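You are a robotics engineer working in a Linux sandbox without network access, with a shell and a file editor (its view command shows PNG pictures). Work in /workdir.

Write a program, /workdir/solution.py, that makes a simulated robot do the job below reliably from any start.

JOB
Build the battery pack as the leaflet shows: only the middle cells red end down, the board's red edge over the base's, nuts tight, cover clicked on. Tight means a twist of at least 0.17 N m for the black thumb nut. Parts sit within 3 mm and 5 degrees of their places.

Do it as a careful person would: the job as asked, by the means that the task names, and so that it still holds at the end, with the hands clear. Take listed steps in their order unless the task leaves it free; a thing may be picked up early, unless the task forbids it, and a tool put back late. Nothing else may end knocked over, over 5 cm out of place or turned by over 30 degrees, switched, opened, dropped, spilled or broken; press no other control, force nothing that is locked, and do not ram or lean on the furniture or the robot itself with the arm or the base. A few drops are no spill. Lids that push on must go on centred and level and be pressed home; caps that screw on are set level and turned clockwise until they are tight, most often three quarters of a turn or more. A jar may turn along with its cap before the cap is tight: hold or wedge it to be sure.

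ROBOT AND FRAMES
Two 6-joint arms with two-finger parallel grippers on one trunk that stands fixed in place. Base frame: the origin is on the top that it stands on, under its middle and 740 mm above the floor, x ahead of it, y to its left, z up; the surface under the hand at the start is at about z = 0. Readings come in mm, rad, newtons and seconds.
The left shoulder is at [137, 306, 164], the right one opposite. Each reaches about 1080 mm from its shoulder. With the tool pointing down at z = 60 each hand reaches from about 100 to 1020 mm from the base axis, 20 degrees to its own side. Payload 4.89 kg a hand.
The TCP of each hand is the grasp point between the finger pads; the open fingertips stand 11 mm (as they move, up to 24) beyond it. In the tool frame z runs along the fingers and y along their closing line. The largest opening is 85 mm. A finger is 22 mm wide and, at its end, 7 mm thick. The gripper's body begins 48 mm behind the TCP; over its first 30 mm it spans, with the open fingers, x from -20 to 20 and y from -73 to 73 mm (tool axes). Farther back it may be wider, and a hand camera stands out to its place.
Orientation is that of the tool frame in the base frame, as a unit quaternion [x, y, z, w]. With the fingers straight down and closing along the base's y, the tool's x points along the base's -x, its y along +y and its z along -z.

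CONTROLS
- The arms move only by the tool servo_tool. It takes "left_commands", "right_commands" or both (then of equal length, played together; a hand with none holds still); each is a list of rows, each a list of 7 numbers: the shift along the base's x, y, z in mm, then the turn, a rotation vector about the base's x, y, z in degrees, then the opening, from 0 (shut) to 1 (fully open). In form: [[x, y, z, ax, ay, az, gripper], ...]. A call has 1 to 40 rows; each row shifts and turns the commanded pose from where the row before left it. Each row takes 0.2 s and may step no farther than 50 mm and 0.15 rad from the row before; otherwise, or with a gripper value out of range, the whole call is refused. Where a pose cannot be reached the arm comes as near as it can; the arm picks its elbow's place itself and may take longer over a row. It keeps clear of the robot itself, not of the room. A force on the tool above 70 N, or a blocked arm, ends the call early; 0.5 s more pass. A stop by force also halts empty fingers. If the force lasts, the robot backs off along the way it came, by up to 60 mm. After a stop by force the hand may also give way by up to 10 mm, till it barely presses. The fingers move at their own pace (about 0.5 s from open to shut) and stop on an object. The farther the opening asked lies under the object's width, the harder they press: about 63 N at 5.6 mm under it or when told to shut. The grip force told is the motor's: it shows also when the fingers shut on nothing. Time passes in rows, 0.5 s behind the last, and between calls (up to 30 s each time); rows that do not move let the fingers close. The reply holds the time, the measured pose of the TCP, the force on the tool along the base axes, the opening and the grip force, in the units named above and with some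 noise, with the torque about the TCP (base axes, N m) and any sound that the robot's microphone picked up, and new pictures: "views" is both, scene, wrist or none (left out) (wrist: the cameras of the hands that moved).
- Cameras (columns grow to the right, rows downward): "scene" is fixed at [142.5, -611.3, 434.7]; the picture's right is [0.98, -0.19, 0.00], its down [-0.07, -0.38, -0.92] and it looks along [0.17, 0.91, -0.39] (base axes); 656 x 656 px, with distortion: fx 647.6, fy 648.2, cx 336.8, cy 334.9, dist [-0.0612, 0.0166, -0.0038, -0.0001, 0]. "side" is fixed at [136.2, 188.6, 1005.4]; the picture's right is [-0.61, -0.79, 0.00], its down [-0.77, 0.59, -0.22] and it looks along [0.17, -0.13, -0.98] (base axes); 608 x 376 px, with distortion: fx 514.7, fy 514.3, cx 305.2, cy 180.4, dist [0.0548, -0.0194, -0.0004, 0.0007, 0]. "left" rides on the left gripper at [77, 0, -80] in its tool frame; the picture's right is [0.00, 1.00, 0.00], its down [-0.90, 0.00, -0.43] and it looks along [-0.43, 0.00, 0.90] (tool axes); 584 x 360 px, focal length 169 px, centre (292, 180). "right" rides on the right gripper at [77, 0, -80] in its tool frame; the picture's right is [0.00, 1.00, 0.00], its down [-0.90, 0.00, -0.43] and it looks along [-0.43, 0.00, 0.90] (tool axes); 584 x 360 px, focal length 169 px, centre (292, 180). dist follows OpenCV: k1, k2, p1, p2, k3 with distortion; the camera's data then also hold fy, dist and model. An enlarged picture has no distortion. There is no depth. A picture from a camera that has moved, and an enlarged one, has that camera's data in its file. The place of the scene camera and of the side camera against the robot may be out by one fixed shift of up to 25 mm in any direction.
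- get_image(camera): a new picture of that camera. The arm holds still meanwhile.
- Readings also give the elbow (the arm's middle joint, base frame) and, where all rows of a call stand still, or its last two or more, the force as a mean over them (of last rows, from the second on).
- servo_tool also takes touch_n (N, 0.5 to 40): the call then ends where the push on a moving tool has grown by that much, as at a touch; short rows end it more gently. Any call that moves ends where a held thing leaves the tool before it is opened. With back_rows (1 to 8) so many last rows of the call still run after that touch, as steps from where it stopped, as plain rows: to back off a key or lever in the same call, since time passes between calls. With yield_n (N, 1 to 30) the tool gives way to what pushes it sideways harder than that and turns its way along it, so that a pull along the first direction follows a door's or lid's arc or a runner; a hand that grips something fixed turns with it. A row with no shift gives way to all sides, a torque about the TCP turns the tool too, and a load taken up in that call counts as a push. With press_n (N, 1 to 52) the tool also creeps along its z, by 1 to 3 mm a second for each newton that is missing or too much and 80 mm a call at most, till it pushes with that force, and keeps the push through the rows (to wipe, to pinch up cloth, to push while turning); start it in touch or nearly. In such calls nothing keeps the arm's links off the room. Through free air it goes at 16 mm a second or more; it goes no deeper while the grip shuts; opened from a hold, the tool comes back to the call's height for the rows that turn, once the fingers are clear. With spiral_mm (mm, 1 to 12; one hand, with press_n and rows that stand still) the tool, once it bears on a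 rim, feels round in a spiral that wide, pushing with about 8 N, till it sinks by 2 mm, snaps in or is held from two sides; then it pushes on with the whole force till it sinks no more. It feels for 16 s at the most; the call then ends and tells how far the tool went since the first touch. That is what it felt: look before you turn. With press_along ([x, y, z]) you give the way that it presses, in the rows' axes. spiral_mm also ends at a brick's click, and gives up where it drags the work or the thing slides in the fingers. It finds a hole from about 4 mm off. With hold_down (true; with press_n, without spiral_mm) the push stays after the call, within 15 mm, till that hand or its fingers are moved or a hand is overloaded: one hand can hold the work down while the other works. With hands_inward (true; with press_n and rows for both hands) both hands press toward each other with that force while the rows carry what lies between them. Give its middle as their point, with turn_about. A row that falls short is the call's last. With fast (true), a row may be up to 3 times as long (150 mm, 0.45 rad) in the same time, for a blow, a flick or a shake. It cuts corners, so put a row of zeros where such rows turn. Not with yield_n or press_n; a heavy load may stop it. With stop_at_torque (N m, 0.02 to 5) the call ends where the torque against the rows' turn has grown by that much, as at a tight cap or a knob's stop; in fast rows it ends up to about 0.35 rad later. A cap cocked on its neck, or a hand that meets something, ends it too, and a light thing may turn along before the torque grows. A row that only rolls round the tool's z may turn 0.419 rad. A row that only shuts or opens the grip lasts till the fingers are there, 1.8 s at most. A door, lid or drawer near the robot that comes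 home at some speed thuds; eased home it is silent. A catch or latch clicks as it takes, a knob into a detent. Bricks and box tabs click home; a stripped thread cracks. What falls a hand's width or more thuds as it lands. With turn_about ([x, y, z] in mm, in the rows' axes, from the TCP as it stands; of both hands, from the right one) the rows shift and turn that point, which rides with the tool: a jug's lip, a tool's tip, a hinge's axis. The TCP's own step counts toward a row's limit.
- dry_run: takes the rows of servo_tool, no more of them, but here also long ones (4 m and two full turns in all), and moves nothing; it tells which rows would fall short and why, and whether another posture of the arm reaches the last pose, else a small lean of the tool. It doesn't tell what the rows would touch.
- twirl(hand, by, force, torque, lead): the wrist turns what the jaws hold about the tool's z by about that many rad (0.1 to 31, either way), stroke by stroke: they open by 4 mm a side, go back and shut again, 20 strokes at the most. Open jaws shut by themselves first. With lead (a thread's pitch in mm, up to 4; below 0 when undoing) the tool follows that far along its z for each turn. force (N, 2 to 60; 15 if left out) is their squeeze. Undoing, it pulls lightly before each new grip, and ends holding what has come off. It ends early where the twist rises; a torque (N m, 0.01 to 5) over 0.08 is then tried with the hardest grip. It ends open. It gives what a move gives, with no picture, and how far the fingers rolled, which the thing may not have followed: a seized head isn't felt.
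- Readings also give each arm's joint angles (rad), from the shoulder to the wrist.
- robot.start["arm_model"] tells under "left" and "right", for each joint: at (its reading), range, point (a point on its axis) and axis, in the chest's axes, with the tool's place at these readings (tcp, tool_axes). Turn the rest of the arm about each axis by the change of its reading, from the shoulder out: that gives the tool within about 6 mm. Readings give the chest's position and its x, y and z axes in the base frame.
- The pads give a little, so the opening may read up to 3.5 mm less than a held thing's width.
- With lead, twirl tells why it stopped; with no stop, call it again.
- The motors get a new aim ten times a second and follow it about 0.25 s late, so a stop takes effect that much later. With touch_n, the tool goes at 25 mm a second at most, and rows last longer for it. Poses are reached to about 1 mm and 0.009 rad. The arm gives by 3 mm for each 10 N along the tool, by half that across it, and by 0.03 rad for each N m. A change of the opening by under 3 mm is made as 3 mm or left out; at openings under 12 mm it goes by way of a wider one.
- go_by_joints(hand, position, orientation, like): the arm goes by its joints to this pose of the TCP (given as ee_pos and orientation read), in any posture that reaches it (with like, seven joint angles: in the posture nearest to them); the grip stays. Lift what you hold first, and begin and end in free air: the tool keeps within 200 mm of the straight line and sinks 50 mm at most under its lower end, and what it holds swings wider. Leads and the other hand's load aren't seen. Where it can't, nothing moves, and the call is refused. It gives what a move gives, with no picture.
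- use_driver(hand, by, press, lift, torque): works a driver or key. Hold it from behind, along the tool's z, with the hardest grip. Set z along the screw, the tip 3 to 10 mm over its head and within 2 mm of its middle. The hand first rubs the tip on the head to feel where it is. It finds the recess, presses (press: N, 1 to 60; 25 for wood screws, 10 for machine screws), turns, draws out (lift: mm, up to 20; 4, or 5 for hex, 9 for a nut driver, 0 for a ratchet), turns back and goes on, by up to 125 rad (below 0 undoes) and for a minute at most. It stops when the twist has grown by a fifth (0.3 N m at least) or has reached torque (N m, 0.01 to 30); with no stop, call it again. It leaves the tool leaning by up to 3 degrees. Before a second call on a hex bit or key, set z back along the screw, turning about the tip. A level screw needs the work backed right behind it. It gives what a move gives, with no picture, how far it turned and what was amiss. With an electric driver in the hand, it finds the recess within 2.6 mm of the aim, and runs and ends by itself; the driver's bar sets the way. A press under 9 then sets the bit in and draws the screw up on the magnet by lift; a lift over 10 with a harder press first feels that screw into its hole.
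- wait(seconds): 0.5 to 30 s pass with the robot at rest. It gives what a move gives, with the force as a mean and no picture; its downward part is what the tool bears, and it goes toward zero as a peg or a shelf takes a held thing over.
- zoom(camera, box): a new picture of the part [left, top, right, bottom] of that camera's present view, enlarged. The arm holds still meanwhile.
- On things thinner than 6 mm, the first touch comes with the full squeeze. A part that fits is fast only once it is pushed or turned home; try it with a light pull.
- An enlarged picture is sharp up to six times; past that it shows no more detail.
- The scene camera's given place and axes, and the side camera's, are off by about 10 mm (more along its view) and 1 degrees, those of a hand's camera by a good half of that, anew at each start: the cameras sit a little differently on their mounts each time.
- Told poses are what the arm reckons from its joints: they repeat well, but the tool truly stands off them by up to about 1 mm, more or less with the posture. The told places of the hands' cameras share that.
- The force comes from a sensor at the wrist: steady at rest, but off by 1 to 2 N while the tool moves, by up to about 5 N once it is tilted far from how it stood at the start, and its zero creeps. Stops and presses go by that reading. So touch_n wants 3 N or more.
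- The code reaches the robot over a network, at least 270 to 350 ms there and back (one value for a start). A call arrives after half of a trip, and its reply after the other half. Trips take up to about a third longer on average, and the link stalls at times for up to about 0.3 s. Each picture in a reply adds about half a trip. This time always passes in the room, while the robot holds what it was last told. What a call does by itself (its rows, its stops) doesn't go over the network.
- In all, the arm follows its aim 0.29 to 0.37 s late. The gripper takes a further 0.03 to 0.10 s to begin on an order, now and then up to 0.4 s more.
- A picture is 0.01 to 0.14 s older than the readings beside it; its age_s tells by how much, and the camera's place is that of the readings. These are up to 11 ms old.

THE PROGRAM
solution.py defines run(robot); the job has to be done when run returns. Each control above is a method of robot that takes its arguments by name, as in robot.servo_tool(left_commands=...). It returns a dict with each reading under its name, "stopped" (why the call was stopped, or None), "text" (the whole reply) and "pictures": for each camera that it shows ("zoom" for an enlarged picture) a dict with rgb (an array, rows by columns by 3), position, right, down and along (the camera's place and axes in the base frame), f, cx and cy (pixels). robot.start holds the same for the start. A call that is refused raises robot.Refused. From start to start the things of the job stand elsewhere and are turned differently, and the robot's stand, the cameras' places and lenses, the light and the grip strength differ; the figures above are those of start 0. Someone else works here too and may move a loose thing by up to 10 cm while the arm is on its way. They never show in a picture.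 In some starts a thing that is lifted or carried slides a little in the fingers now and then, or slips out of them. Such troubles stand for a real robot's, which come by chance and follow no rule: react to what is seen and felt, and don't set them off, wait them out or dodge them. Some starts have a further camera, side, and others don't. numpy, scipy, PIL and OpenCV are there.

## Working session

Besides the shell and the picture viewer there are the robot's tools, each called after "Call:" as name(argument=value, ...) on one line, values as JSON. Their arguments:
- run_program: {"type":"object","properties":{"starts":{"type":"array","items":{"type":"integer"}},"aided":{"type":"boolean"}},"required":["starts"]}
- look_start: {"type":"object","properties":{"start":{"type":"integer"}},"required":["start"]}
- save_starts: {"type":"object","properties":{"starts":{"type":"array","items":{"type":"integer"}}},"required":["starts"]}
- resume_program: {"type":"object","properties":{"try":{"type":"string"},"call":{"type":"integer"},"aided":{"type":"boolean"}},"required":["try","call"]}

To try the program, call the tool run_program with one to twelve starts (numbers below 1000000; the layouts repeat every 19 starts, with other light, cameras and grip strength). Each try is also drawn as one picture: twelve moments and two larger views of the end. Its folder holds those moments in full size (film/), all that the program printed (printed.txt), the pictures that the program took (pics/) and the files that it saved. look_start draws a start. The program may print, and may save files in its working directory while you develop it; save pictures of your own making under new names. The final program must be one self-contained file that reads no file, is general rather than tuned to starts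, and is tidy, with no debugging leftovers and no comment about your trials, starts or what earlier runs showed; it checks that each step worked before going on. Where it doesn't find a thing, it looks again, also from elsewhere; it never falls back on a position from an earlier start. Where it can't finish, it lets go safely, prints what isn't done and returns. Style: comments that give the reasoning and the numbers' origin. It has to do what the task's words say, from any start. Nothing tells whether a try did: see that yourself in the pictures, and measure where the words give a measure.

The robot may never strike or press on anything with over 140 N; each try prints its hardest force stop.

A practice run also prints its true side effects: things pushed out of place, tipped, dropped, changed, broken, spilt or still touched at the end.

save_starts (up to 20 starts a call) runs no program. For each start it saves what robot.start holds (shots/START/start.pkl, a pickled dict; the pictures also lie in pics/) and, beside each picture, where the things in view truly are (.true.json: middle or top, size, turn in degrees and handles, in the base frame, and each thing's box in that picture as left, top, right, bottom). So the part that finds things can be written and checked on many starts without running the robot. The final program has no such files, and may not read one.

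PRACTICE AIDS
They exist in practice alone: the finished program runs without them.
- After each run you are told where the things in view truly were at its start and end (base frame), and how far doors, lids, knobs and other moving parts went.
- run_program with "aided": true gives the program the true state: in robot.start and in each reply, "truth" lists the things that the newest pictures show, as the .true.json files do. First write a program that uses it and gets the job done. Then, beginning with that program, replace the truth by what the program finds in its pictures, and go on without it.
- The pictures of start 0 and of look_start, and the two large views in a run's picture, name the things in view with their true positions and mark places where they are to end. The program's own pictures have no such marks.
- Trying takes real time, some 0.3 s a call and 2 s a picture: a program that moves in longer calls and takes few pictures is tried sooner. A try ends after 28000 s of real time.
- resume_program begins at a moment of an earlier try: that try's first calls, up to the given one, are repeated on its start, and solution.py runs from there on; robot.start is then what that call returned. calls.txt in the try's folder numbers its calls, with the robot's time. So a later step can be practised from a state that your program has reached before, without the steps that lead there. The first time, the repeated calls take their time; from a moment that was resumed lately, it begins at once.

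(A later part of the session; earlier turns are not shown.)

View /tmp/m.png

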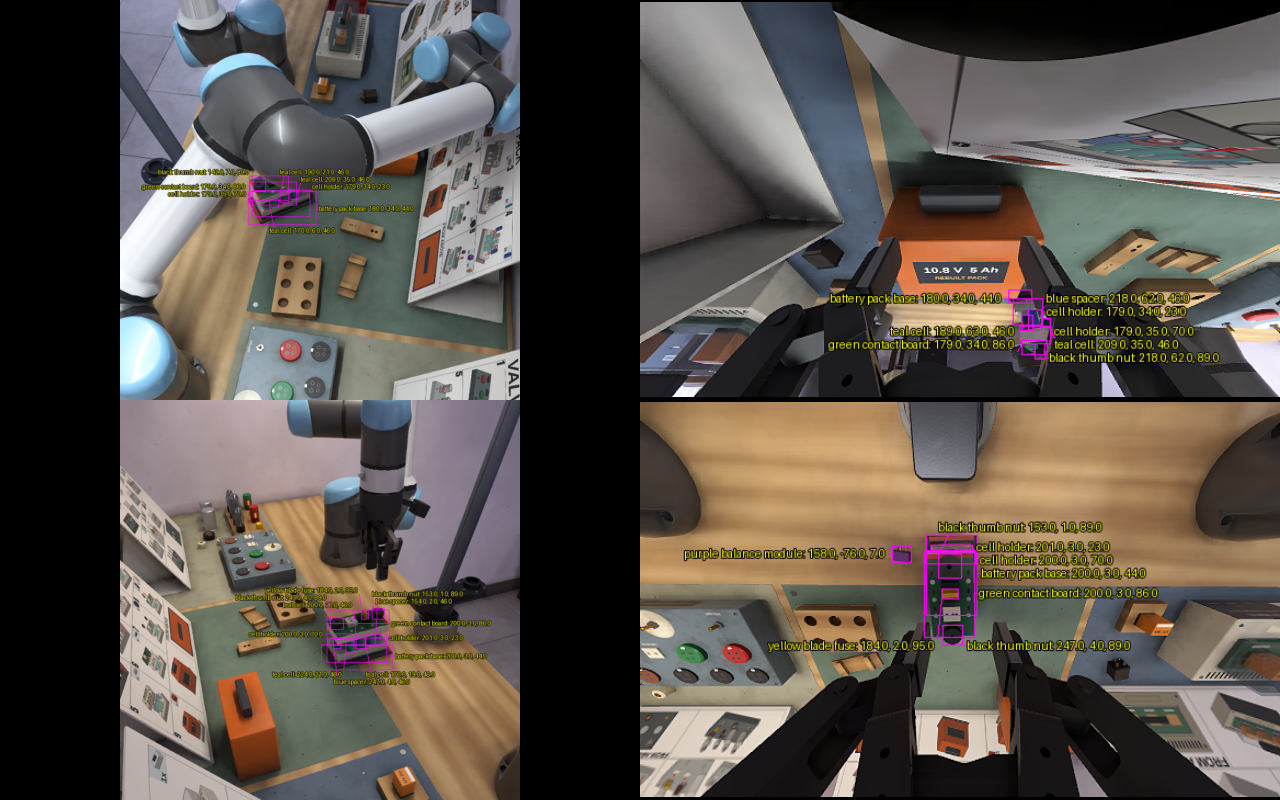

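```bash
cd /workdir && wc -l src/*.py && cat build.py
```

```text
   103 src/a_core.py
   225 src/b_arm.py
    99 src/c_pic.py
   194 src/d_shape.py
    49 src/d_zhand.py
   223 src/e_fit.py
   198 src/f_parts.py
   275 src/g_find.py
   233 src/h_plan.py
   287 src/i_work.py
   117 src/i_zplan.py
   103 src/i_zzwrench.py
   379 src/j_job.py
    25 src/k_run.py
  2510 total
import sys,glob
src=''.join(open(f).read() for f in sorted(glob.glob('/workdir/src/*.py')))
for extra in sys.argv[1:]: src+='\n\n'+open(extra).read()
open('/workdir/solution.py','w').write(src.rstrip()+'\n')
```

```bash
cd /workdir && cat src/a_core.py src/b_arm.py
```

```text
"""Builds the battery pack of the leaflet with two arms and their hand cameras.

All lengths are in mm, angles in rad unless they go through radians(), forces in N.
A pose is a 4 x 4 matrix. Sizes of parts and of the gripper were measured in enlarged
pictures from several sides.
"""
import itertools
from copy import copy
from functools import cached_property, lru_cache
from math import acos, atan2, ceil, cos, pi, radians, sin

import cv2
import numpy as np
from numpy.linalg import inv, norm
from scipy import ndimage
from scipy.sparse.csgraph import connected_components
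from scipy.spatial import KDTree
from scipy.spatial.transform import Rotation

X, Y, Z = np.eye(3)


class Trouble(Exception):
    """A step did not go as planned; the caller looks again and retries."""


class GiveUp(Exception):
    """A step can't be done, and trying again would not help."""


# ---------------------------------------------------------------------------------------
# Poses
# ---------------------------------------------------------------------------------------

def shift(x=0.0, y=0.0, z=0.0):
    T = np.eye(4)
    T[:3, 3] = x, y, z
    return T


def turn(rotvec):
    T = np.eye(4)
    T[:3, :3] = cv2.Rodrigues(np.array(rotvec, float))[0]
    return T


def frame(x_axis, y_axis, z_axis, origin):
    T = np.eye(4)
    T[:3] = np.column_stack([x_axis, y_axis, z_axis, origin])
    return T


def small_move(v):
    """The pose change for six numbers: a shift, then a rotation vector."""
    return shift(*v[:3]) @ turn(v[3:])


def rotvec_of(T):
    return Rotation.from_matrix(T[:3, :3]).as_rotvec()


def apply(T, points):
    """Many points moved by one pose, or one point by many."""
    return np.asarray(points) @ np.swapaxes(T[..., :3, :3], -1, -2) + T[..., :3, 3]


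def placed(T, point):
    """T's orientation at another point."""
    return shift(*(np.asarray(point) - T[:3, 3])) @ T


def raised(T, height):
    return shift(z=height) @ T


def unit(v):
    return v / np.maximum(norm(v, axis=-1, keepdims=True), 1e-9)


def swing(a, b):
    """The shortest rotation that takes direction a to direction b."""
    axis = np.cross(a, b)
    return turn(unit(axis) * atan2(norm(axis), np.dot(a, b)))


def yaw_of(T):
    return atan2(T[1, 0], T[0, 0])


def angle_between(A, B):
    return acos(min(1.0, max(-1.0, ((A[:3, :3] * B[:3, :3]).sum() - 1) / 2)))


def apart(A, B):
    """Distance and angle between two poses."""
    return norm(A[:3, 3] - B[:3, 3]), angle_between(A, B)


def pointing_down(point, yaw=0.0):
    """Tool pose with the fingers down; at yaw 0 the camera is on the robot's side."""
    return shift(*point) @ turn(Z * yaw) @ turn(Y * pi)


# ---------------------------------------------------------------------------------------
# Arms
# ---------------------------------------------------------------------------------------

JOINTS = [0, 1, 3, 4, 5, 6]      # the third of the seven readings is no real joint
FULL_OPENING = 85.0
ROW_MM, ROW_RAD = 42.0, 0.13     # a little under the 50 mm and 0.15 rad that a row may step


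def between(A, B, share, roll):
    """A pose on the straight way from A to B that rolls by `roll` about the tool's z."""
    lean = rotvec_of(swing(A[:3, 2], B[:3, 2]))
    point = A[:3, 3] + share * (B[:3, 3] - A[:3, 3])
    return placed(turn(lean * share) @ A @ turn(Z * roll * share), point)


def roll_between(A, B):
    return yaw_of(inv(swing(A[:3, 2], B[:3, 2]) @ A) @ B)


class Arm:
    """One arm: its kinematics, its last readings and its plain moves."""

    def __init__(self, robot, side):
        self.robot, self.side = robot, side
        self.sign = 1 if side == "left" else -1
        start = robot.start
        model = start["arm_model"][side]
        chest = frame(*start["chest axes"], start["chest position"])
        self.q_model = np.array(model["at"])[JOINTS]
        self.limits = np.array(model["range"])[JOINTS]
        self.points = apply(chest, np.array(model["point"])[JOINTS])
        self.axes = unit(np.array(model["axis"])[JOINTS] @ chest[:3, :3].T)
        self.tool_model = chest @ frame(*model["tool_axes"], model["tcp"])
        self.clicked = False                 # whether a catch was heard since this was reset
        self.read(start)
        self.opening = FULL_OPENING          # the commanded opening
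        self.told_mount = inv(self.pose) @ told_pose(start["pictures"][side])
        self.focal = start["pictures"][side]["f"]
        self.camera_error = np.eye(4)        # true camera pose in the told camera's frame
        self.cast = 0                        # the camera's colour cast
        self.refused = []                    # poses that proved out of its reach

    def read(self, reply):
        side = self.side
        rotation = Rotation.from_quat(reply[side + "_orientation"]).as_matrix()
        self.pose = frame(*rotation.T, reply[side + "_ee_pos"])
        self.q = np.array(reply[side + "_joint angles"])[JOINTS]
        self.width = reply[side + "_grip_width"]
        self.force = np.array(reply[side + "_wrist_force"])
        self.moment = np.array(reply[side + "_moment"])
        self.stopped, self.text = reply["stopped"], reply["text"]
        heard = self.text.partition("heard:")[2].partition("\n")[0]
        self.clicked |= "snap" in heard or "click" in heard
        for report in ("leant on something", "out of reach"):
            if report in self.text:
                self.stopped = self.stopped or report
                self.refused.append(self.pose)

    @property
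    def roll(self):
        """The wrist's angle, counted about the tool's z on either arm."""
        return self.q[5] * np.sign(self.axes[5] @ self.tool_model[:3, 2])

    def forward(self, q):
        """Tool pose, joint points and joint axes at the joint angles q."""
        T, points, axes = np.eye(4), [], []
        for point, axis, angle in zip(self.points, self.axes, q - self.q_model):
            points.append(apply(T, point))
            axes.append(T[:3, :3] @ axis)
            step = turn(axis * angle)
            step[:3, 3] = point - step[:3, :3] @ point
            T = T @ step
        return T @ self.tool_model, np.array(points), np.array(axes)

    def inverse(self, T, q):
        """Joint angles for T in the posture of the nearby angles q, or None."""
        for _ in range(12):
            now, points, axes = self.forward(q)
            miss = T[:3, 3] - now[:3, 3]
            twist = cv2.Rodrigues(T[:3, :3] @ now[:3, :3].T)[0].ravel()
            if norm(miss) < 1 and norm(twist) < 0.005:
                margin = np.minimum(q - self.limits[:, 0], self.limits[:, 1] - q)
                # Near a straight elbow or wrist the joints would race.
                bent = q[2] > 0.3 and abs(sin(q[4])) > 0.25
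                return q if margin.min() > 0.05 and bent else None
            jacobian = np.vstack([np.cross(axes, now[:3, 3] - points).T, axes.T])
            step = np.linalg.lstsq(jacobian, np.r_[miss, twist], rcond=None)[0]
            q = q + step * min(1.0, 0.5 / np.abs(step).max())
        return None

    def line(self, A, q, B):
        """Poses and joint angles along the straight way from A to B, or None.

        The wrist cannot go round and round, so the roll may have to go the long way."""
        short = roll_between(A, B)
        lean = norm(rotvec_of(swing(A[:3, 2], B[:3, 2])))
        for roll in sorted((short, short - 2 * pi, short + 2 * pi), key=abs):
            count = max(1, ceil(apart(A, B)[0] / 80), ceil((abs(roll) + lean) / 0.5))
            way, angles = [], q
            for i in range(1, count + 1):
                T = between(A, B, i / count, roll)
                angles = self.inverse(T, angles)
                if angles is None:
                    break
                way.append((T, angles))
            else:
                return way
        return None

    def rows(self, poses, row_mm, row_rad):
        """Rows for servo_tool that lead from the measured pose through the poses."""
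        rows, last = [], self.pose
        for T in poses:
            move, rotvec = T[:3, 3] - last[:3, 3], rotvec_of(T @ inv(last))
            count = max(1, ceil(norm(move) / row_mm), ceil(norm(rotvec) / row_rad))
            row = [*(move / count), *np.degrees(rotvec / count), self.opening / FULL_OPENING]
            rows += [[float(v) for v in row]] * count
            last = T
        return rows

    def still(self, count):
        return [[0.0] * 6 + [self.opening / FULL_OPENING]] * count

    def send(self, rows, **options):
        """Plays the rows; tells whether nothing stopped them."""
        for first in range(0, len(rows), 40):
            commands = {self.side + "_commands": rows[first:first + 40]}
            self.read(self.robot.servo_tool(**commands, views="none", **options))
            if self.stopped:
                return False
        return True

    def follow(self, poses, row_mm=ROW_MM):
        """Goes through the poses in free air."""
        self.send(self.rows(poses, row_mm, ROW_RAD) + self.still(2))      # the arm lags by 1/3 s
        distance, angle = apart(self.pose, poses[-1])
        if self.stopped or distance > 8 or angle > 0.06:
            raise Trouble(f"the {self.side} arm did not get through: {self.stopped or 'it fell short'}")

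    def feel(self, move, force, row_mm=4.0):
        """Shifts the tool till the push has grown by the force; tells whether it got all the way.

        It is one call, since each call measures the growth from its own start."""
        count = int(np.clip(ceil(norm(move) / row_mm), 1, 38))
        rows = self.rows([shift(*move) @ self.pose], norm(move) / count + 1e-6, 1)
        return self.send(rows + self.still(2), touch_n=force)

    def settle(self, T, within=0.3):
        """Comes down to T. Each move to the side lands some 0.3 mm off at random, whereas a
        plain descent keeps its line, so the hand corrects only till it has had a good landing."""
        self.follow([raised(T, 10)], 15)
        idle = self.force
        for height in (8, 6, 4, 2, 6, 4, 2):
            if norm(T[:2, 3] - self.pose[:2, 3]) < within and apart(T, self.pose)[1] < 0.02 * within:
                break
            self.follow([raised(T, height)])
            within *= 1.1
            if norm(self.force - idle) > 7:
                self.relax()
                raise Trouble(f"the {self.side} hand met something on its way down")
        self.follow([raised(self.pose, T[2, 3] - self.pose[2, 3])])

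    def rolls(self, angle, row_rad=0.41):
        """Rows that only roll about the tool's z, which may be 0.419 rad long."""
        count = max(1, ceil(abs(angle) / row_rad))
        return self.rows([self.pose @ turn(Z * angle / count)], 1, 1) * count

    def give(self, force):
        """How far the tool yields to a force: by the stated figures, and by 0.29 mrad a N m in
        each of the three big joints, as measured in presses."""
        tool, points, axes = self.forward(self.q)
        levers, along = np.cross(axes, tool[:3, 3] - points)[:3], tool[:3, 2]
        return 0.15 * (force + along * (along @ force)) + 0.29e-6 * levers.T @ levers @ force

    def push(self, force, rows, **options):
        """Plays rows while it presses straight down; the push stays. It aims a little inward,
        as the bending arm would else shove the work outward."""
        along = -Z if "spiral_mm" in options else unit(self.give(-Z))
        return self.send(rows, press_n=force, press_along=along.tolist(), **options)

    def nudge(self, move):
        self.send(self.rows([shift(*move) @ self.pose], 4, 1) + self.still(3))

    def relax(self):
        """Takes a push off, as the arm would lunge when it lets go."""
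        if self.force[2] > 1.5:
            self.nudge(self.give((self.force[2] - 1) * Z))

    def press(self, force, rows, tipping=0 * X, **options):
        """Presses straight down for a while; gives the height that it got down to.

        A hard push is built up in steps. The tool creeps the faster the more force is missing,
        and would else overshoot as a part comes home.

        tipping: the direction in which a plug that is half in can lean over, which jams it.
        The push then slants as the plug does, and the fingers right it till it has clicked.
        Its lever is 20 mm, of which the arm's own give accounts for some 8."""
        idle, move = self.force, 0 * X
        for step in range(20, force - 4, 5):
            self.push(step, self.rows([shift(*move) @ self.pose], 4, 1) + self.still(4))
            slant = 0 if self.clicked else (self.force - idle) @ tipping / step
            move = -np.clip(12 * slant, -1.2, 1.2) * tipping
        self.push(force, self.still(rows), **options)
        note("press", force, self.text)
        height = self.pose[2, 3]
        self.relax()
        return height

    def grip(self, opening):
        self.opening = float(np.clip(opening, 0, FULL_OPENING))
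        self.send(self.still(1))

    def clear_of_robot(self, poses):
        """Asks the robot whether this way keeps clear of its own body and other arm."""
        try:
            reply = self.robot.dry_run(**{self.side + "_commands": self.rows(poses, 1e4, 1.5)})
        except self.robot.Refused:
            return False
        return "fall short" not in reply["text"]

    def was_refused(self, T):
        return any(norm(T[:2, 3] - other[:2, 3]) < 15 and angle_between(T, other) < 0.15 for other in self.refused)
```

```bash
cd /workdir && cat src/f_parts.py src/g_find.py
```

```text
# ---------------------------------------------------------------------------------------
# The parts. Each one's frame has its origin in the middle of the face that it is seated
# on, z up and x toward the pack's red end.
# ---------------------------------------------------------------------------------------

CELL_PLACES = [(x, y) for x in (-24, 0, 24) for y in (-17.5, 17.5)]
STUDS = (-47, 47)
STUD_TOP = 89


def base_shape():
    shape = Shape(3)
    shape.box((-69, 69), (-38, 38), (0, 6), "black", 1).box((-61.2, 61.2), (-31.2, 31.2), (6, 13), "black", 1)
    for x in (-24, 0, 24):
        shape.patch((x - 5.1, x + 5.1), (-24.1, 24.1), (13.3, 13.3), Z, None)
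    shape.patch((52.8, 58.9), (-27.1, 27.1), (13.3, 13.3), Z, "red")
    shape.patch((62.8, 68.8), (-33.3, 33.3), (6.3, 6.3), Z, "red")
    for x in STUDS:
        shape.cylinder(2.4, (13, STUD_TOP - 3), None, x, rims=())
    return shape


def stud_shape():
    """The last 6 mm of a stud, which end in a short cone."""
    return Shape(0.6, is_round=True).cylinder(2.55, (-6, -1.8), "grey", rims=(1,)).disc(1.5, 0, 0, 0, None)


def holder_shape():
    # The holes' rims show at the foot of their chamfers, 1.1 mm under the faces.
    shape = Shape(3).box((-58, 58), (-29, 29), (0, 18), "white", slack=1.3)
    for z, up in ((16.9, 1), (1.1, -1)):
        for x, y in CELL_PLACES:
            shape.disc(9.35, x, y, z, None, up)
        for x in STUDS:
            shape.disc(2.8, x, 0, z, None, up)
    return shape


def cell_shape():
    shape = Shape(2, is_round=True).cylinder(9, (0, 56.5), "teal", rims=(-1,), rounding=0.8)
    shape.cylinder(9, (56.5, 65), "red", rims=(1,), rounding=0.8)
    outward = shape.circle(9, 2)
    shape.add_edges(9 * outward + 56.5 * Z, np.cross(Z, outward), outward, outward)
    return shape.disc(8.5, 0, 0, 65, "red").disc(4.1, 0, 0, 65, None).disc(8.45, 0, 0, 0, None, -1).disc(7.3, 0, 0, 0, None, -1)


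def spacer_shape():
    shape = Shape(1.5, is_round=True).cylinder(7.5, (0, 29), "blue")
    return shape.disc(2.95, 0, 0, 29, None).disc(2.95, 0, 0, 0, None, -1)


def board_shape():
    shape = Shape(2.5).box((-58, 58), (-29, 29), (0, 1.6), "green")
    shape.patch((53, 58), (-27.2, 27.2), (1.7, 1.7), Z, "red")
    for x in STUDS:
        shape.disc(3.3, x, 0, 1.6, None)
    for x, y in itertools.product((-24, 0, 24), (-22, 22)):
        shape.disc(3, x, y, 1.7, None).patch((x + 8, x + 14), (y - 1.6, y + 1.6), (1.7, 1.7), Z, None)
    shape.box((-27, -5), (-11, 11), (1.6, 13), "white").box((5, 27), (-11, 11), (1.6, 13), "black")
    for y in MODULE_PINS:
        shape.disc(1.3, -16, y, 13, None)
    for y in FUSE_BLADES:
        shape.patch((14.15, 17.85), (y - 4, y + 4), (13, 13), Z, None)
    return shape


def nut_shape():
    shape = Shape(1.5, is_round=True).cylinder(6, (0, 7), "black", rims=(-1,)).cylinder(12.5, (7, 16), "black")
    return shape.disc(2.8, 0, 0, 16, None).disc(2.8, 0, 0, 0, None, -1)


MODULE_PINS, FUSE_BLADES, PIN_LENGTH = (6, -1.5, -6), (-4.7, 4.7), 7


def module_shape():
    shape = Shape(1.2).box((-7, 7), (-13, 13), (0, 14), "purple", 0.8)
    for y in MODULE_PINS:
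        shape.cylinder(0.8, (-PIN_LENGTH, 0), None, 0, y, rims=())
    return shape.patch((-5.9, 5.9), (-11.5, -7.5), (14.15, 14.15), Z, "grey")


def fuse_shape():
    shape = Shape(1).box((-2.75, 2.75), (-9.5, 9.5), (0, 13), "yellow", 0.6)
    for y in FUSE_BLADES:
        shape.box((-0.4, 0.4), (y - 2.6, y + 2.6), (-PIN_LENGTH, 0), None)
    return shape


def cover_shape():
    shape = Shape(4).box((-65, 65), (-35, 35), (0, 111), "orange", 3)
    shape.box((-34, 34), (-7, 7), (111, 131), "grey", 3)
    for side in (-1, 1):
        shape.patch((-42, 42), (side * 35.1, side * 35.1), (41, 80), side * Y, "grey")
    return shape


class Kind:
    """A sort of part.

    paints: the colours by which it is first picked out. rests: the turns from upright in
    which it is laid out, and falls: those in which it may lie after a fall. symmetry: how
    many turns about its z look alike, 0 for a round part. props: the heights and tilts
    (degrees) at which it may be borne, and play: how far off these it may be."""

    def __init__(self, name, shape, paints, rests, falls, symmetry, props=((0, 0),), play=(0.7, 0.7)):
        self.name, self.shape, self.paints, self.symmetry = name, shape, paints, symmetry
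        self.props, self.play, self.usual = props, play, len(rests)
        self.skin = np.vstack([solid.skin(4) for solid in shape.solids])
        self.middle = (self.skin.min(axis=0) + self.skin.max(axis=0)) / 2
        self.radius = norm(self.skin - self.middle, axis=1).max()
        painted = shape.spots[np.isin(shape.colours, paints), 0]
        self.blot = (painted.min(axis=0) + painted.max(axis=0)) / 2 * [symmetry > 0, symmetry > 0, 1]
        self.blot_width = np.sqrt(np.ptp(painted[:, :2], axis=0).prod())
        self.rests = []      # poses on the bench, with the blot of paint over the origin
        for rotvec in rests + falls:
            T = turn(rotvec) @ shift(*-self.blot)
            self.rests.append(shift(z=-apply(T, self.skin)[:, 2].min()) @ T)

    def rest_number(self, T):
        """Which of the rests a pose is nearest to: by the part's axis that points up."""
        ups = np.array([rest[2, :3] for rest in self.rests])
        return int(np.argmax(ups @ T[2, :3]) if self.symmetry == 1 else np.argmin(abs(ups[:, 2] - T[2, 2])))

    def rested(self, T):
        """The pose with its height and tilt made exactly those of the nearest rest."""
        if self.play[0] > 1:
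            return T
        rest, middle = self.rests[self.rest_number(T)], apply(T, self.middle)
        up = rest[2, :3] if self.symmetry or rest[2, 2] ** 2 > 0.5 else unit(T[2, :3] * [1, 1, 0])
        up = up if up @ T[2, :3] > 0 else -up      # a symmetric part may lie on either side
        heights = apply(rest, self.middle)[2] + np.array(self.props)[:, 0]
        middle[2] = heights[np.argmin(abs(heights - middle[2]))]
        return placed(swing(T[:3, :3] @ up, Z) @ T, middle) @ shift(*-self.middle)

    def lookalikes(self, T):
        """The pose with the part's ends swapped, if only paint or small pins tell them apart."""
        if self is CELL:
            return [T @ shift(z=2 * self.middle[2]) @ turn(Y * pi)]
        return [T @ turn(Z * pi)] if self in (BOARD, MODULE) else []

    def spun_like(self, T, other):
        """Of the poses that look just as T does, the one nearest to another."""
        if not self.symmetry:
            return placed(swing(other[:3, 2], T[:3, 2]) @ other, T[:3, 3])
        spins = [T @ turn(Z * 2 * pi * i / self.symmetry) for i in range(self.symmetry)]
        return min(spins, key=lambda spin: angle_between(spin, other))

    def yaws(self, rest, count):
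        """Turns about the vertical, 1/count of a round apart, without those that look alike."""
        repeats = (self.symmetry or count) if abs(rest[2, 2]) > 0.9 else 1
        return np.arange(max(1, count // repeats)) * 2 * pi / count


UPRIGHT, OVER, LYING = 0 * X, pi * X, pi / 2 * Y
BASE = Kind("base", base_shape(), ["red"], [UPRIGHT], [], 1)
STUD = Kind("stud", stud_shape(), ["grey"], [UPRIGHT], [], 0)
HOLDER = Kind("holder", holder_shape(), ["white"], [UPRIGHT], [], 2)
# Cells stand on the bench or 6 mm higher in their rack; the board may lean on its cradle.
CELL = Kind("cell", cell_shape(), ["teal", "red"], [UPRIGHT, OVER], [LYING], 0, [(0, 0), (6, 0)])
SPACER = Kind("spacer", spacer_shape(), ["blue"], [UPRIGHT], [LYING], 0)
BOARD = Kind("board", board_shape(), ["green"], [UPRIGHT], [], 1, [(0, 0), (14, 0), (11, 10), (11, -10)], (6, 8))
NUT = Kind("nut", nut_shape(), ["black"], [UPRIGHT], [OVER], 0)
MODULE = Kind("module", module_shape(), ["purple"], [LYING, -LYING], [OVER], 1)
FUSE = Kind("fuse", fuse_shape(), ["yellow"], [LYING], [], 2)
COVER = Kind("cover", cover_shape(), ["orange"], [UPRIGHT, pi / 2 * X], [], 2)
PLUGS = MODULE, FUSE
NEEDED = {COVER: 1, BOARD: 1, HOLDER: 2, CELL: 6, BASE: 1, SPACER: 2, MODULE: 1, FUSE: 1, NUT: 2}


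class Part:
    """One real part and where it is thought to be."""

    def __init__(self, kind, pose):
        self.kind, self.pose = kind, pose
        self.stopovers = []      # where it was set down before; doing so again would gain nothing

    @property
    def middle(self):
        return apply(self.pose, self.kind.middle)

    @property
    def skin(self):
        return apply(self.pose, self.kind.skin)

    @property
    def solids(self):
        return [solid.moved(self.pose) for solid in self.kind.shape.solids]

    def distance(self, points):
        return np.min([solid.distance(points) for solid in self.solids], axis=0)

    def overlaps(self, other):
        distance = norm(self.middle - other.middle)
        if distance > self.kind.radius + other.kind.radius:
            return False
        return distance < 12 or min(self.distance(other.skin).min(), other.distance(self.skin).min()) < -3


# ---------------------------------------------------------------------------------------
# Finding parts: by paint first, then by shape
# ---------------------------------------------------------------------------------------

BENCH_CORNER, BENCH_SIZE = np.array([-60, -480]), np.array([700, 1080])
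RACK_TOP = 24


def on_grid(picture, image, z, step, outside=0):
    """An image of the picture's size, laid on a level grid over the bench."""
    rows, columns = (BENCH_SIZE / step).astype(int)
    return cv2.warpPerspective(image, picture.from_plane(z, BENCH_CORNER, step), (columns, rows),
                               flags=cv2.INTER_LINEAR | cv2.WARP_INVERSE_MAP, borderValue=(outside,) * 3)


def paint_of(picture, kind):
    return np.max([picture.likeness(colour) for colour in kind.paints], axis=0)


def paint_places(pictures, kind, step=3.0):
    """The points where the pictures agree best on a blot of the kind's paint, best first.

    Drawings on the leaflets have the same paints, but shift from view to view."""
    heights = sorted({round(apply(rest, kind.blot)[2] + kind.props[-1][0]) for rest in kind.rests})
    blur, layers = kind.blot_width / 4 / step, []
    for z in heights:
        votes = sum(on_grid(p, paint_of(p, kind), z, step) for p in pictures)
        views = sum(on_grid(p, np.ones(p.rgb.shape[:2], np.float32), z, step) for p in pictures)
        share = (votes / (views + 0.5)).astype(np.float32)
        layers.append(cv2.GaussianBlur(share, (0, 0), blur) - cv2.GaussianBlur(share, (0, 0), 3 * blur))
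    best = np.max(layers, axis=0)
    peaks = (best == ndimage.maximum_filter(best, int(4 * blur) + 3)) & (best > 0.02)
    points = np.c_[BENCH_CORNER + step * np.argwhere(peaks), np.take(heights, np.argmax(layers, axis=0)[peaks])]
    return points[np.argsort(-best[peaks])]


def best_views(pictures, kind, place, count=5):
    """The pictures that show the most of the kind's paint round a point, and the share of
    those that ought to show it that do."""
    reach = kind.blot_width * np.linspace(-0.5, 0.5, 7)
    points = lattice(reach, reach, [0]) + place
    pictures = [p for p in pictures if in_sight(p, points, ()).mean() > 0.75]
    if not pictures:
        return [], 0
    paints = np.array([sample(paint_of(p, kind), p.project(points)[None]).mean() for p in pictures])
    good = [pictures[i] for i in np.argsort(-paints) if paints[i] > 0.35 * paints.max()]
    return good[:count], len(good) / (len(pictures) + 0.5)


def racked(kind, poses):
    """Whether cells at these poses stand in the rack, which hides their feet."""
    return (kind is CELL) & (abs(apply(poses, kind.middle)[..., 2] - 38.5) < 3)


def hiding(kind, T):
    x, y, _ = T[:3, 3]
    return [block((x - 25, x + 25), (y - 25, y + 25), (0, RACK_TOP))] if racked(kind, T) else []


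def paint_support(pictures, kind, poses):
    """For each pose, how well the spots that face the cameras have their colours (-1 to 1).

    A spot that shows another of the part's colours counts against the pose: that tells a
    cell's ends apart, and the board's."""
    shape = kind.shape
    colours, total, weights = sorted(set(shape.colours)), 0, 1e-6
    floor = RACK_TOP * racked(kind, poses)[:, None] - 1
    for colour in colours:
        spots = shape.spots[shape.colours == colour]
        spots = spots[np.random.default_rng(0).permutation(len(spots))[:120]]
        points, normals = (spots[:, i] @ poses[:, :3, :3].transpose(0, 2, 1) for i in (0, 1))
        points = points + poses[:, None, :3, 3]
        found, facing = 0, 1e-6
        for picture in pictures:
            rivals = [picture.likeness(other) for other in colours if other != colour]
            image = picture.likeness(colour) - (np.max(rivals, axis=0) * 0.6 if rivals else 0)
            faces = (unit(picture.camera[:3, 3] - points) * normals).sum(axis=2) - 0.1
            faces = np.maximum(faces, 0) * (points[..., 2] > floor)
            found = found + (sample(image, picture.project(points)) * faces).sum(axis=1)
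            facing = facing + faces.sum(axis=1)
        weight = np.sqrt(facing * np.sum(shape.colours == colour) / len(spots))
        total, weights = total + weight * found / facing, weights + weight
    return total / weights


def resting_prior(kind, T):
    """A part may lie anywhere, but its height and tilt are known within its play."""
    drop, tilt = kind.play
    return Prior(T, [10, 10, drop], [tilt, tilt, 20])


def guesses_by_paint(pictures, kind, place):
    """Poses near a place that fit the paint: all ways of resting climb toward it."""
    lying = [(turn(Z * yaw) @ shift(z=z) @ turn(Y * radians(tilt)) @ rest, number)
             for number, rest in enumerate(kind.rests) for z, tilt in kind.props for yaw in kind.yaws(rest, 16)]
    guesses, ways = shift(*place[:2]) @ np.array([T for T, _ in lying]), np.array([way for _, way in lying])
    for step in (0.4, 0.25, 0.25, 0.12, 0.12, 0.06, 0.06, 0.03):
        tries = [shift(*xy * step * kind.radius) @ guesses for xy in lattice([0, -1, 1], [0, -1, 1])]
        pivots = np.array([shift(*point) for point in apply(guesses, kind.blot)])
        tries += [pivots @ turn(Z * angle) @ inv(pivots) @ guesses for angle in (-step, step)]
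        tries = np.stack(tries, axis=1)
        support = paint_support(pictures, kind, tries.reshape(-1, 4, 4)).reshape(len(tries), -1)
        guesses, support = tries[np.arange(len(tries)), support.argmax(axis=1)], support.max(axis=1)
        order = np.argsort(-support)
        rank = np.array([np.sum(ways[order[:i]] == ways[number]) for i, number in enumerate(order)])
        keep = order[(rank == 0) | (rank < 16) & (support[order] > support.max() - 0.15 - step)]
        guesses, ways, support = guesses[keep], ways[keep], support[keep]
    distinct = []
    for T, way in zip(guesses[support > 0.25], ways):
        if all(apart(T, other)[0] > 3 or apart(T, other)[1] > 0.25 for other, _ in distinct):
            if sum(way == other for _, other in distinct) < 4:
                distinct.append((T, way))
    return [T for T, _ in distinct]


def locate(pictures, kind, place, others=()):
    """The pose near a point that explains the pictures best, and its merit: the shares of
    edges met and of paint found, and half the share of views that agree (2.5 at most)."""
    pictures, agreement = best_views(pictures, kind, place)
    reach = np.clip(kind.radius / 15, 1.5, 4)
    reaches, best = (reach, 0.6 * reach, 0.3 * reach, 0.5), (0, None, None)

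    def judged(T, share, guess):
        fallen = kind.rest_number(T) >= kind.usual      # that needs clear evidence
        return share + paint_support(pictures, kind, T[None])[0] + agreement / 2 - 0.15 * fallen, T, guess
    for guess in guesses_by_paint(pictures, kind, place) if pictures else []:
        result = fit(pictures, kind.shape, resting_prior(kind, guess), reaches, [*others, *hiding(kind, guess)])
        best = max(best, judged(*result, guess), key=lambda result: result[0])
    merit, T, guess = best
    if merit > 1.1:
        # A long part can settle with only its long edges in place, so it is also slid about.
        others, steps = [*others, *hiding(kind, guess)], np.linspace(-0.3, 0.3, 41) * kind.radius
        offsets = lattice(steps, steps, [0])
        slide = offsets[sum(edge_support(picture, kind.shape, T, offsets, others) for picture in pictures).argmax()]
        starts = [T, shift(*slide) @ T] if norm(slide) > reach else [T]
        results = [shaken_fit(pictures, kind.shape, resting_prior(kind, guess), reaches,
                              [reach, reach, 0, 0, 0, 0.07], 8, others, start) for start in starts]
        merit, T, _ = max((judged(*result, guess) for result in results), key=lambda result: result[0])
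    return merit, T


def find(pictures, kind, count, known, caution=0.0):
    """Up to so many parts of a kind that are none of the known parts, the surest first.

    Dark corners can pass for nuts, bright wood for the fuse and paper for holders, so these
    need more merit than the rest. caution: how much more than usual is asked."""
    if not pictures:
        return []
    least = {NUT: 2.0, FUSE: 1.8, HOLDER: 1.75}.get(kind, 1.55) + caution
    places, found, parts = paint_places(pictures, kind), {}, []
    for part in known:
        places = places[part.distance(places) > 2]
    for number, place in enumerate(places[:2 * count + 14]):
        if number > count + 1 and sum(found[part] > least + 0.25 for part in parts) >= count:
            break
        near = [part.solids[0] for part in known if norm(part.middle - place) < 200]
        merit, T = locate(pictures, kind, place, near)
        if merit > least:
            found[Part(kind, kind.rested(T))], parts = merit, []
            for part in sorted(found, key=found.get, reverse=True):
                if not any(part.overlaps(other) for other in [*known, *parts]):
                    parts.append(part)
    return parts[:count]


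def key_evidence(picture, T, others):
    """Whether the module's middle pin is where a pose has it (toward 1) or on the other side
    of the middle (toward -1), by which of the two places looks more like the outer pins."""
    strip = lattice([0], np.linspace(-0.7, 0.7, 5), np.linspace(1.5 - PIN_LENGTH, -1, 12))
    first, middle, last = MODULE_PINS
    places = [apply(T, strip + y * Y) for y in (first, last, middle, -middle)]
    seen = np.all([in_sight(picture, points, [MODULE.shape.solids[0].moved(T), *others]) for points in places], axis=0)
    if seen.sum() < 15:
        return 0
    looks = sample(picture.smooth, picture.project(np.array(places)[:, seen]))
    here, there = (min(norm(look - outer, axis=1).mean() for outer in looks[:2]) for look in looks[2:])
    return (there - here) / (there + here + 10)


def recognise(picture, kind, pose, others):
    """Finds a part near its supposed pose in one close picture. Gives the shares of its
    edges and of its paint that are seen, and its pose."""
    def judged(guess, favour, reach):
        T, share = close_fit(picture, kind, guess, [15, 15, 0.7], [0.3, 0.3, 15], reach, others)
        paint = paint_seen(picture, kind.shape, T, others)
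        key = 0.6 * key_evidence(picture, T, others) if kind is MODULE else 0
        return share + paint + key + favour, share, paint, T

    def fallen(T):
        return kind.rest_number(T) >= kind.usual
    guesses, results = [pose, *kind.lookalikes(pose)], []
    if kind in PLUGS:      # from afar their pins hardly show
        guesses += guesses_by_paint([picture], kind, apply(pose, kind.blot))
    for number, guess in enumerate(guesses):
        # Whether a part has fallen over is hard to tell from one side alone.
        favour = 0.04 * (number == 0) - 0.25 * (fallen(guess) != fallen(pose))
        results.append(judged(kind.rested(guess), favour, np.clip(kind.radius / 15, 1.5, 3)))
        if number < 2 and max(result[0] for result in results) < 1.95 and results[-1][1] < 0.9:
            results.append(judged(scanned(picture, kind, kind.rested(guess), others), favour, 0.2 + kind.radius / 50))
    return max(results, key=lambda result: result[0])[1:]


# ---------------------------------------------------------------------------------------
# Everything else on the bench, as a cloud of points
# ---------------------------------------------------------------------------------------

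def edge_heights(pictures, heights, step):
    """For each pixel of each picture, the number of the height at which the pictures' edges
    agree best when they are laid on a level plane, and how well they agree there."""
    levels = [np.log(picture.smooth + 25) for picture in pictures]
    best = np.zeros((len(pictures), *PICTURE_SIZE[::-1]), np.float32)
    layer = np.zeros(best.shape, np.uint8)
    grid = tuple((BENCH_SIZE / step).astype(int))
    for number, z in enumerate(heights):
        total, views = np.zeros((*grid, 6), np.float32), np.zeros(grid, np.float32)
        for picture, level in zip(pictures, levels):
            laid = on_grid(picture, level, z, step, np.nan)
            left, top, width, height = cv2.boundingRect(np.uint8(np.isfinite(laid[..., 0])))
            if min(width, height) > 3:
                window = np.s_[top:top + height, left:left + width]
                slopes = np.dstack([cv2.Sobel(laid[window], -1, *order, scale=1 / 8) for order in ((1, 0), (0, 1))])
                strength = np.sqrt(np.einsum("ijk,ijk->ij", slopes, slopes) + 0.06 ** 2)
                total[window] += np.nan_to_num(slopes / strength[..., None])
                views[window] += np.isfinite(strength)
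        agreement = np.sqrt(np.einsum("ijk,ijk->ij", total, total)) / (views + 2) * np.float32(1 - z / 2000)
        for i, picture in enumerate(pictures):
            seen = cv2.warpPerspective(agreement, picture.from_plane(z, BENCH_CORNER, step), tuple(PICTURE_SIZE))
            layer[i][seen > best[i]] = number
            best[i] = np.maximum(best[i], seen)
    return layer, best


def strange_edges(picture, parts):
    """The picture's edge pixels that belong to none of the known parts."""
    edges = cv2.Canny(cv2.GaussianBlur(picture.rgb, (0, 0), 1), 25, 50, L2gradient=True)
    for solid in (solid for part in parts for solid in part.solids):
        hull = cv2.convexHull(np.int32(np.clip(picture.project(solid.skin(12)), -3000, 3000)))
        cv2.fillConvexPoly(edges, hull, 0)
        cv2.polylines(edges, [hull], True, 0, 7)
    return edges > 0


def relief(pictures, parts, step=2.0):
    """Points on the edges of whatever else stands on the bench.

    A point counts if four pictures put an edge there, and their cameras don't stand in one
    line: an edge that runs along such a line would fit at any height."""
    heights = np.r_[np.arange(0, 60, 3.0), np.arange(60, 200, 4.0)]
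    layer, agreement = edge_heights(pictures, heights, step)
    eyes = np.array([picture.camera[:3, 3] for picture in pictures])
    voters = np.zeros((len(heights), *(BENCH_SIZE / step).astype(int)), np.uint64)      # a bit for each picture
    cells, points = [], []
    for i, (picture, eye) in enumerate(zip(pictures, eyes)):
        v, u = np.nonzero(strange_edges(picture, parts) & (agreement[i] > 0.45))
        rays = apply(picture.camera, np.c_[(np.c_[u, v] - picture.centre) / picture.f, np.ones(len(u))]) - eye
        points.append(eye + rays * ((heights[layer[i][v, u]] - eye[2]) / rays[:, 2])[:, None])
        place = np.round((points[-1][:, :2] - BENCH_CORNER) / step).astype(int)
        cells.append(np.c_[layer[i][v, u], place])
        for offset in lattice([-1, 0, 1], [0, 1], [0, 1]).astype(int):
            voters[tuple(np.clip(cells[-1] + offset, 0, np.array(voters.shape) - 1).T)] |= np.uint64(1 << i)
    bits = voters[tuple(np.clip(np.vstack(cells), 0, np.array(voters.shape) - 1).T)]
    groups, group_of = np.unique(bits, return_inverse=True)
    members = (groups[:, None] >> np.arange(len(pictures), dtype=np.uint64)) & np.uint64(1) > 0
    sound = np.array([row.sum() >= 4 and np.linalg.eigvalsh(np.cov(eyes[row, :2].T))[0] > 30 ** 2 for row in members])
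    points = np.vstack(points)[sound[group_of]]
    points = np.unique(np.round(points[points[:, 2] > 5] / 3), axis=0) * 3
    for part in parts:
        points = points[part.distance(points) > 4]
    points = points[KDTree(points).query_ball_point(points, 8, return_length=True) >= 6]
    # Shadows' edges and chance agreements make small clusters that belong to nothing.
    tree = KDTree(points)
    _, cluster = connected_components(tree.sparse_distance_matrix(tree, 15, output_type="coo_matrix"))
    return points[np.bincount(cluster)[cluster] > 25]
```

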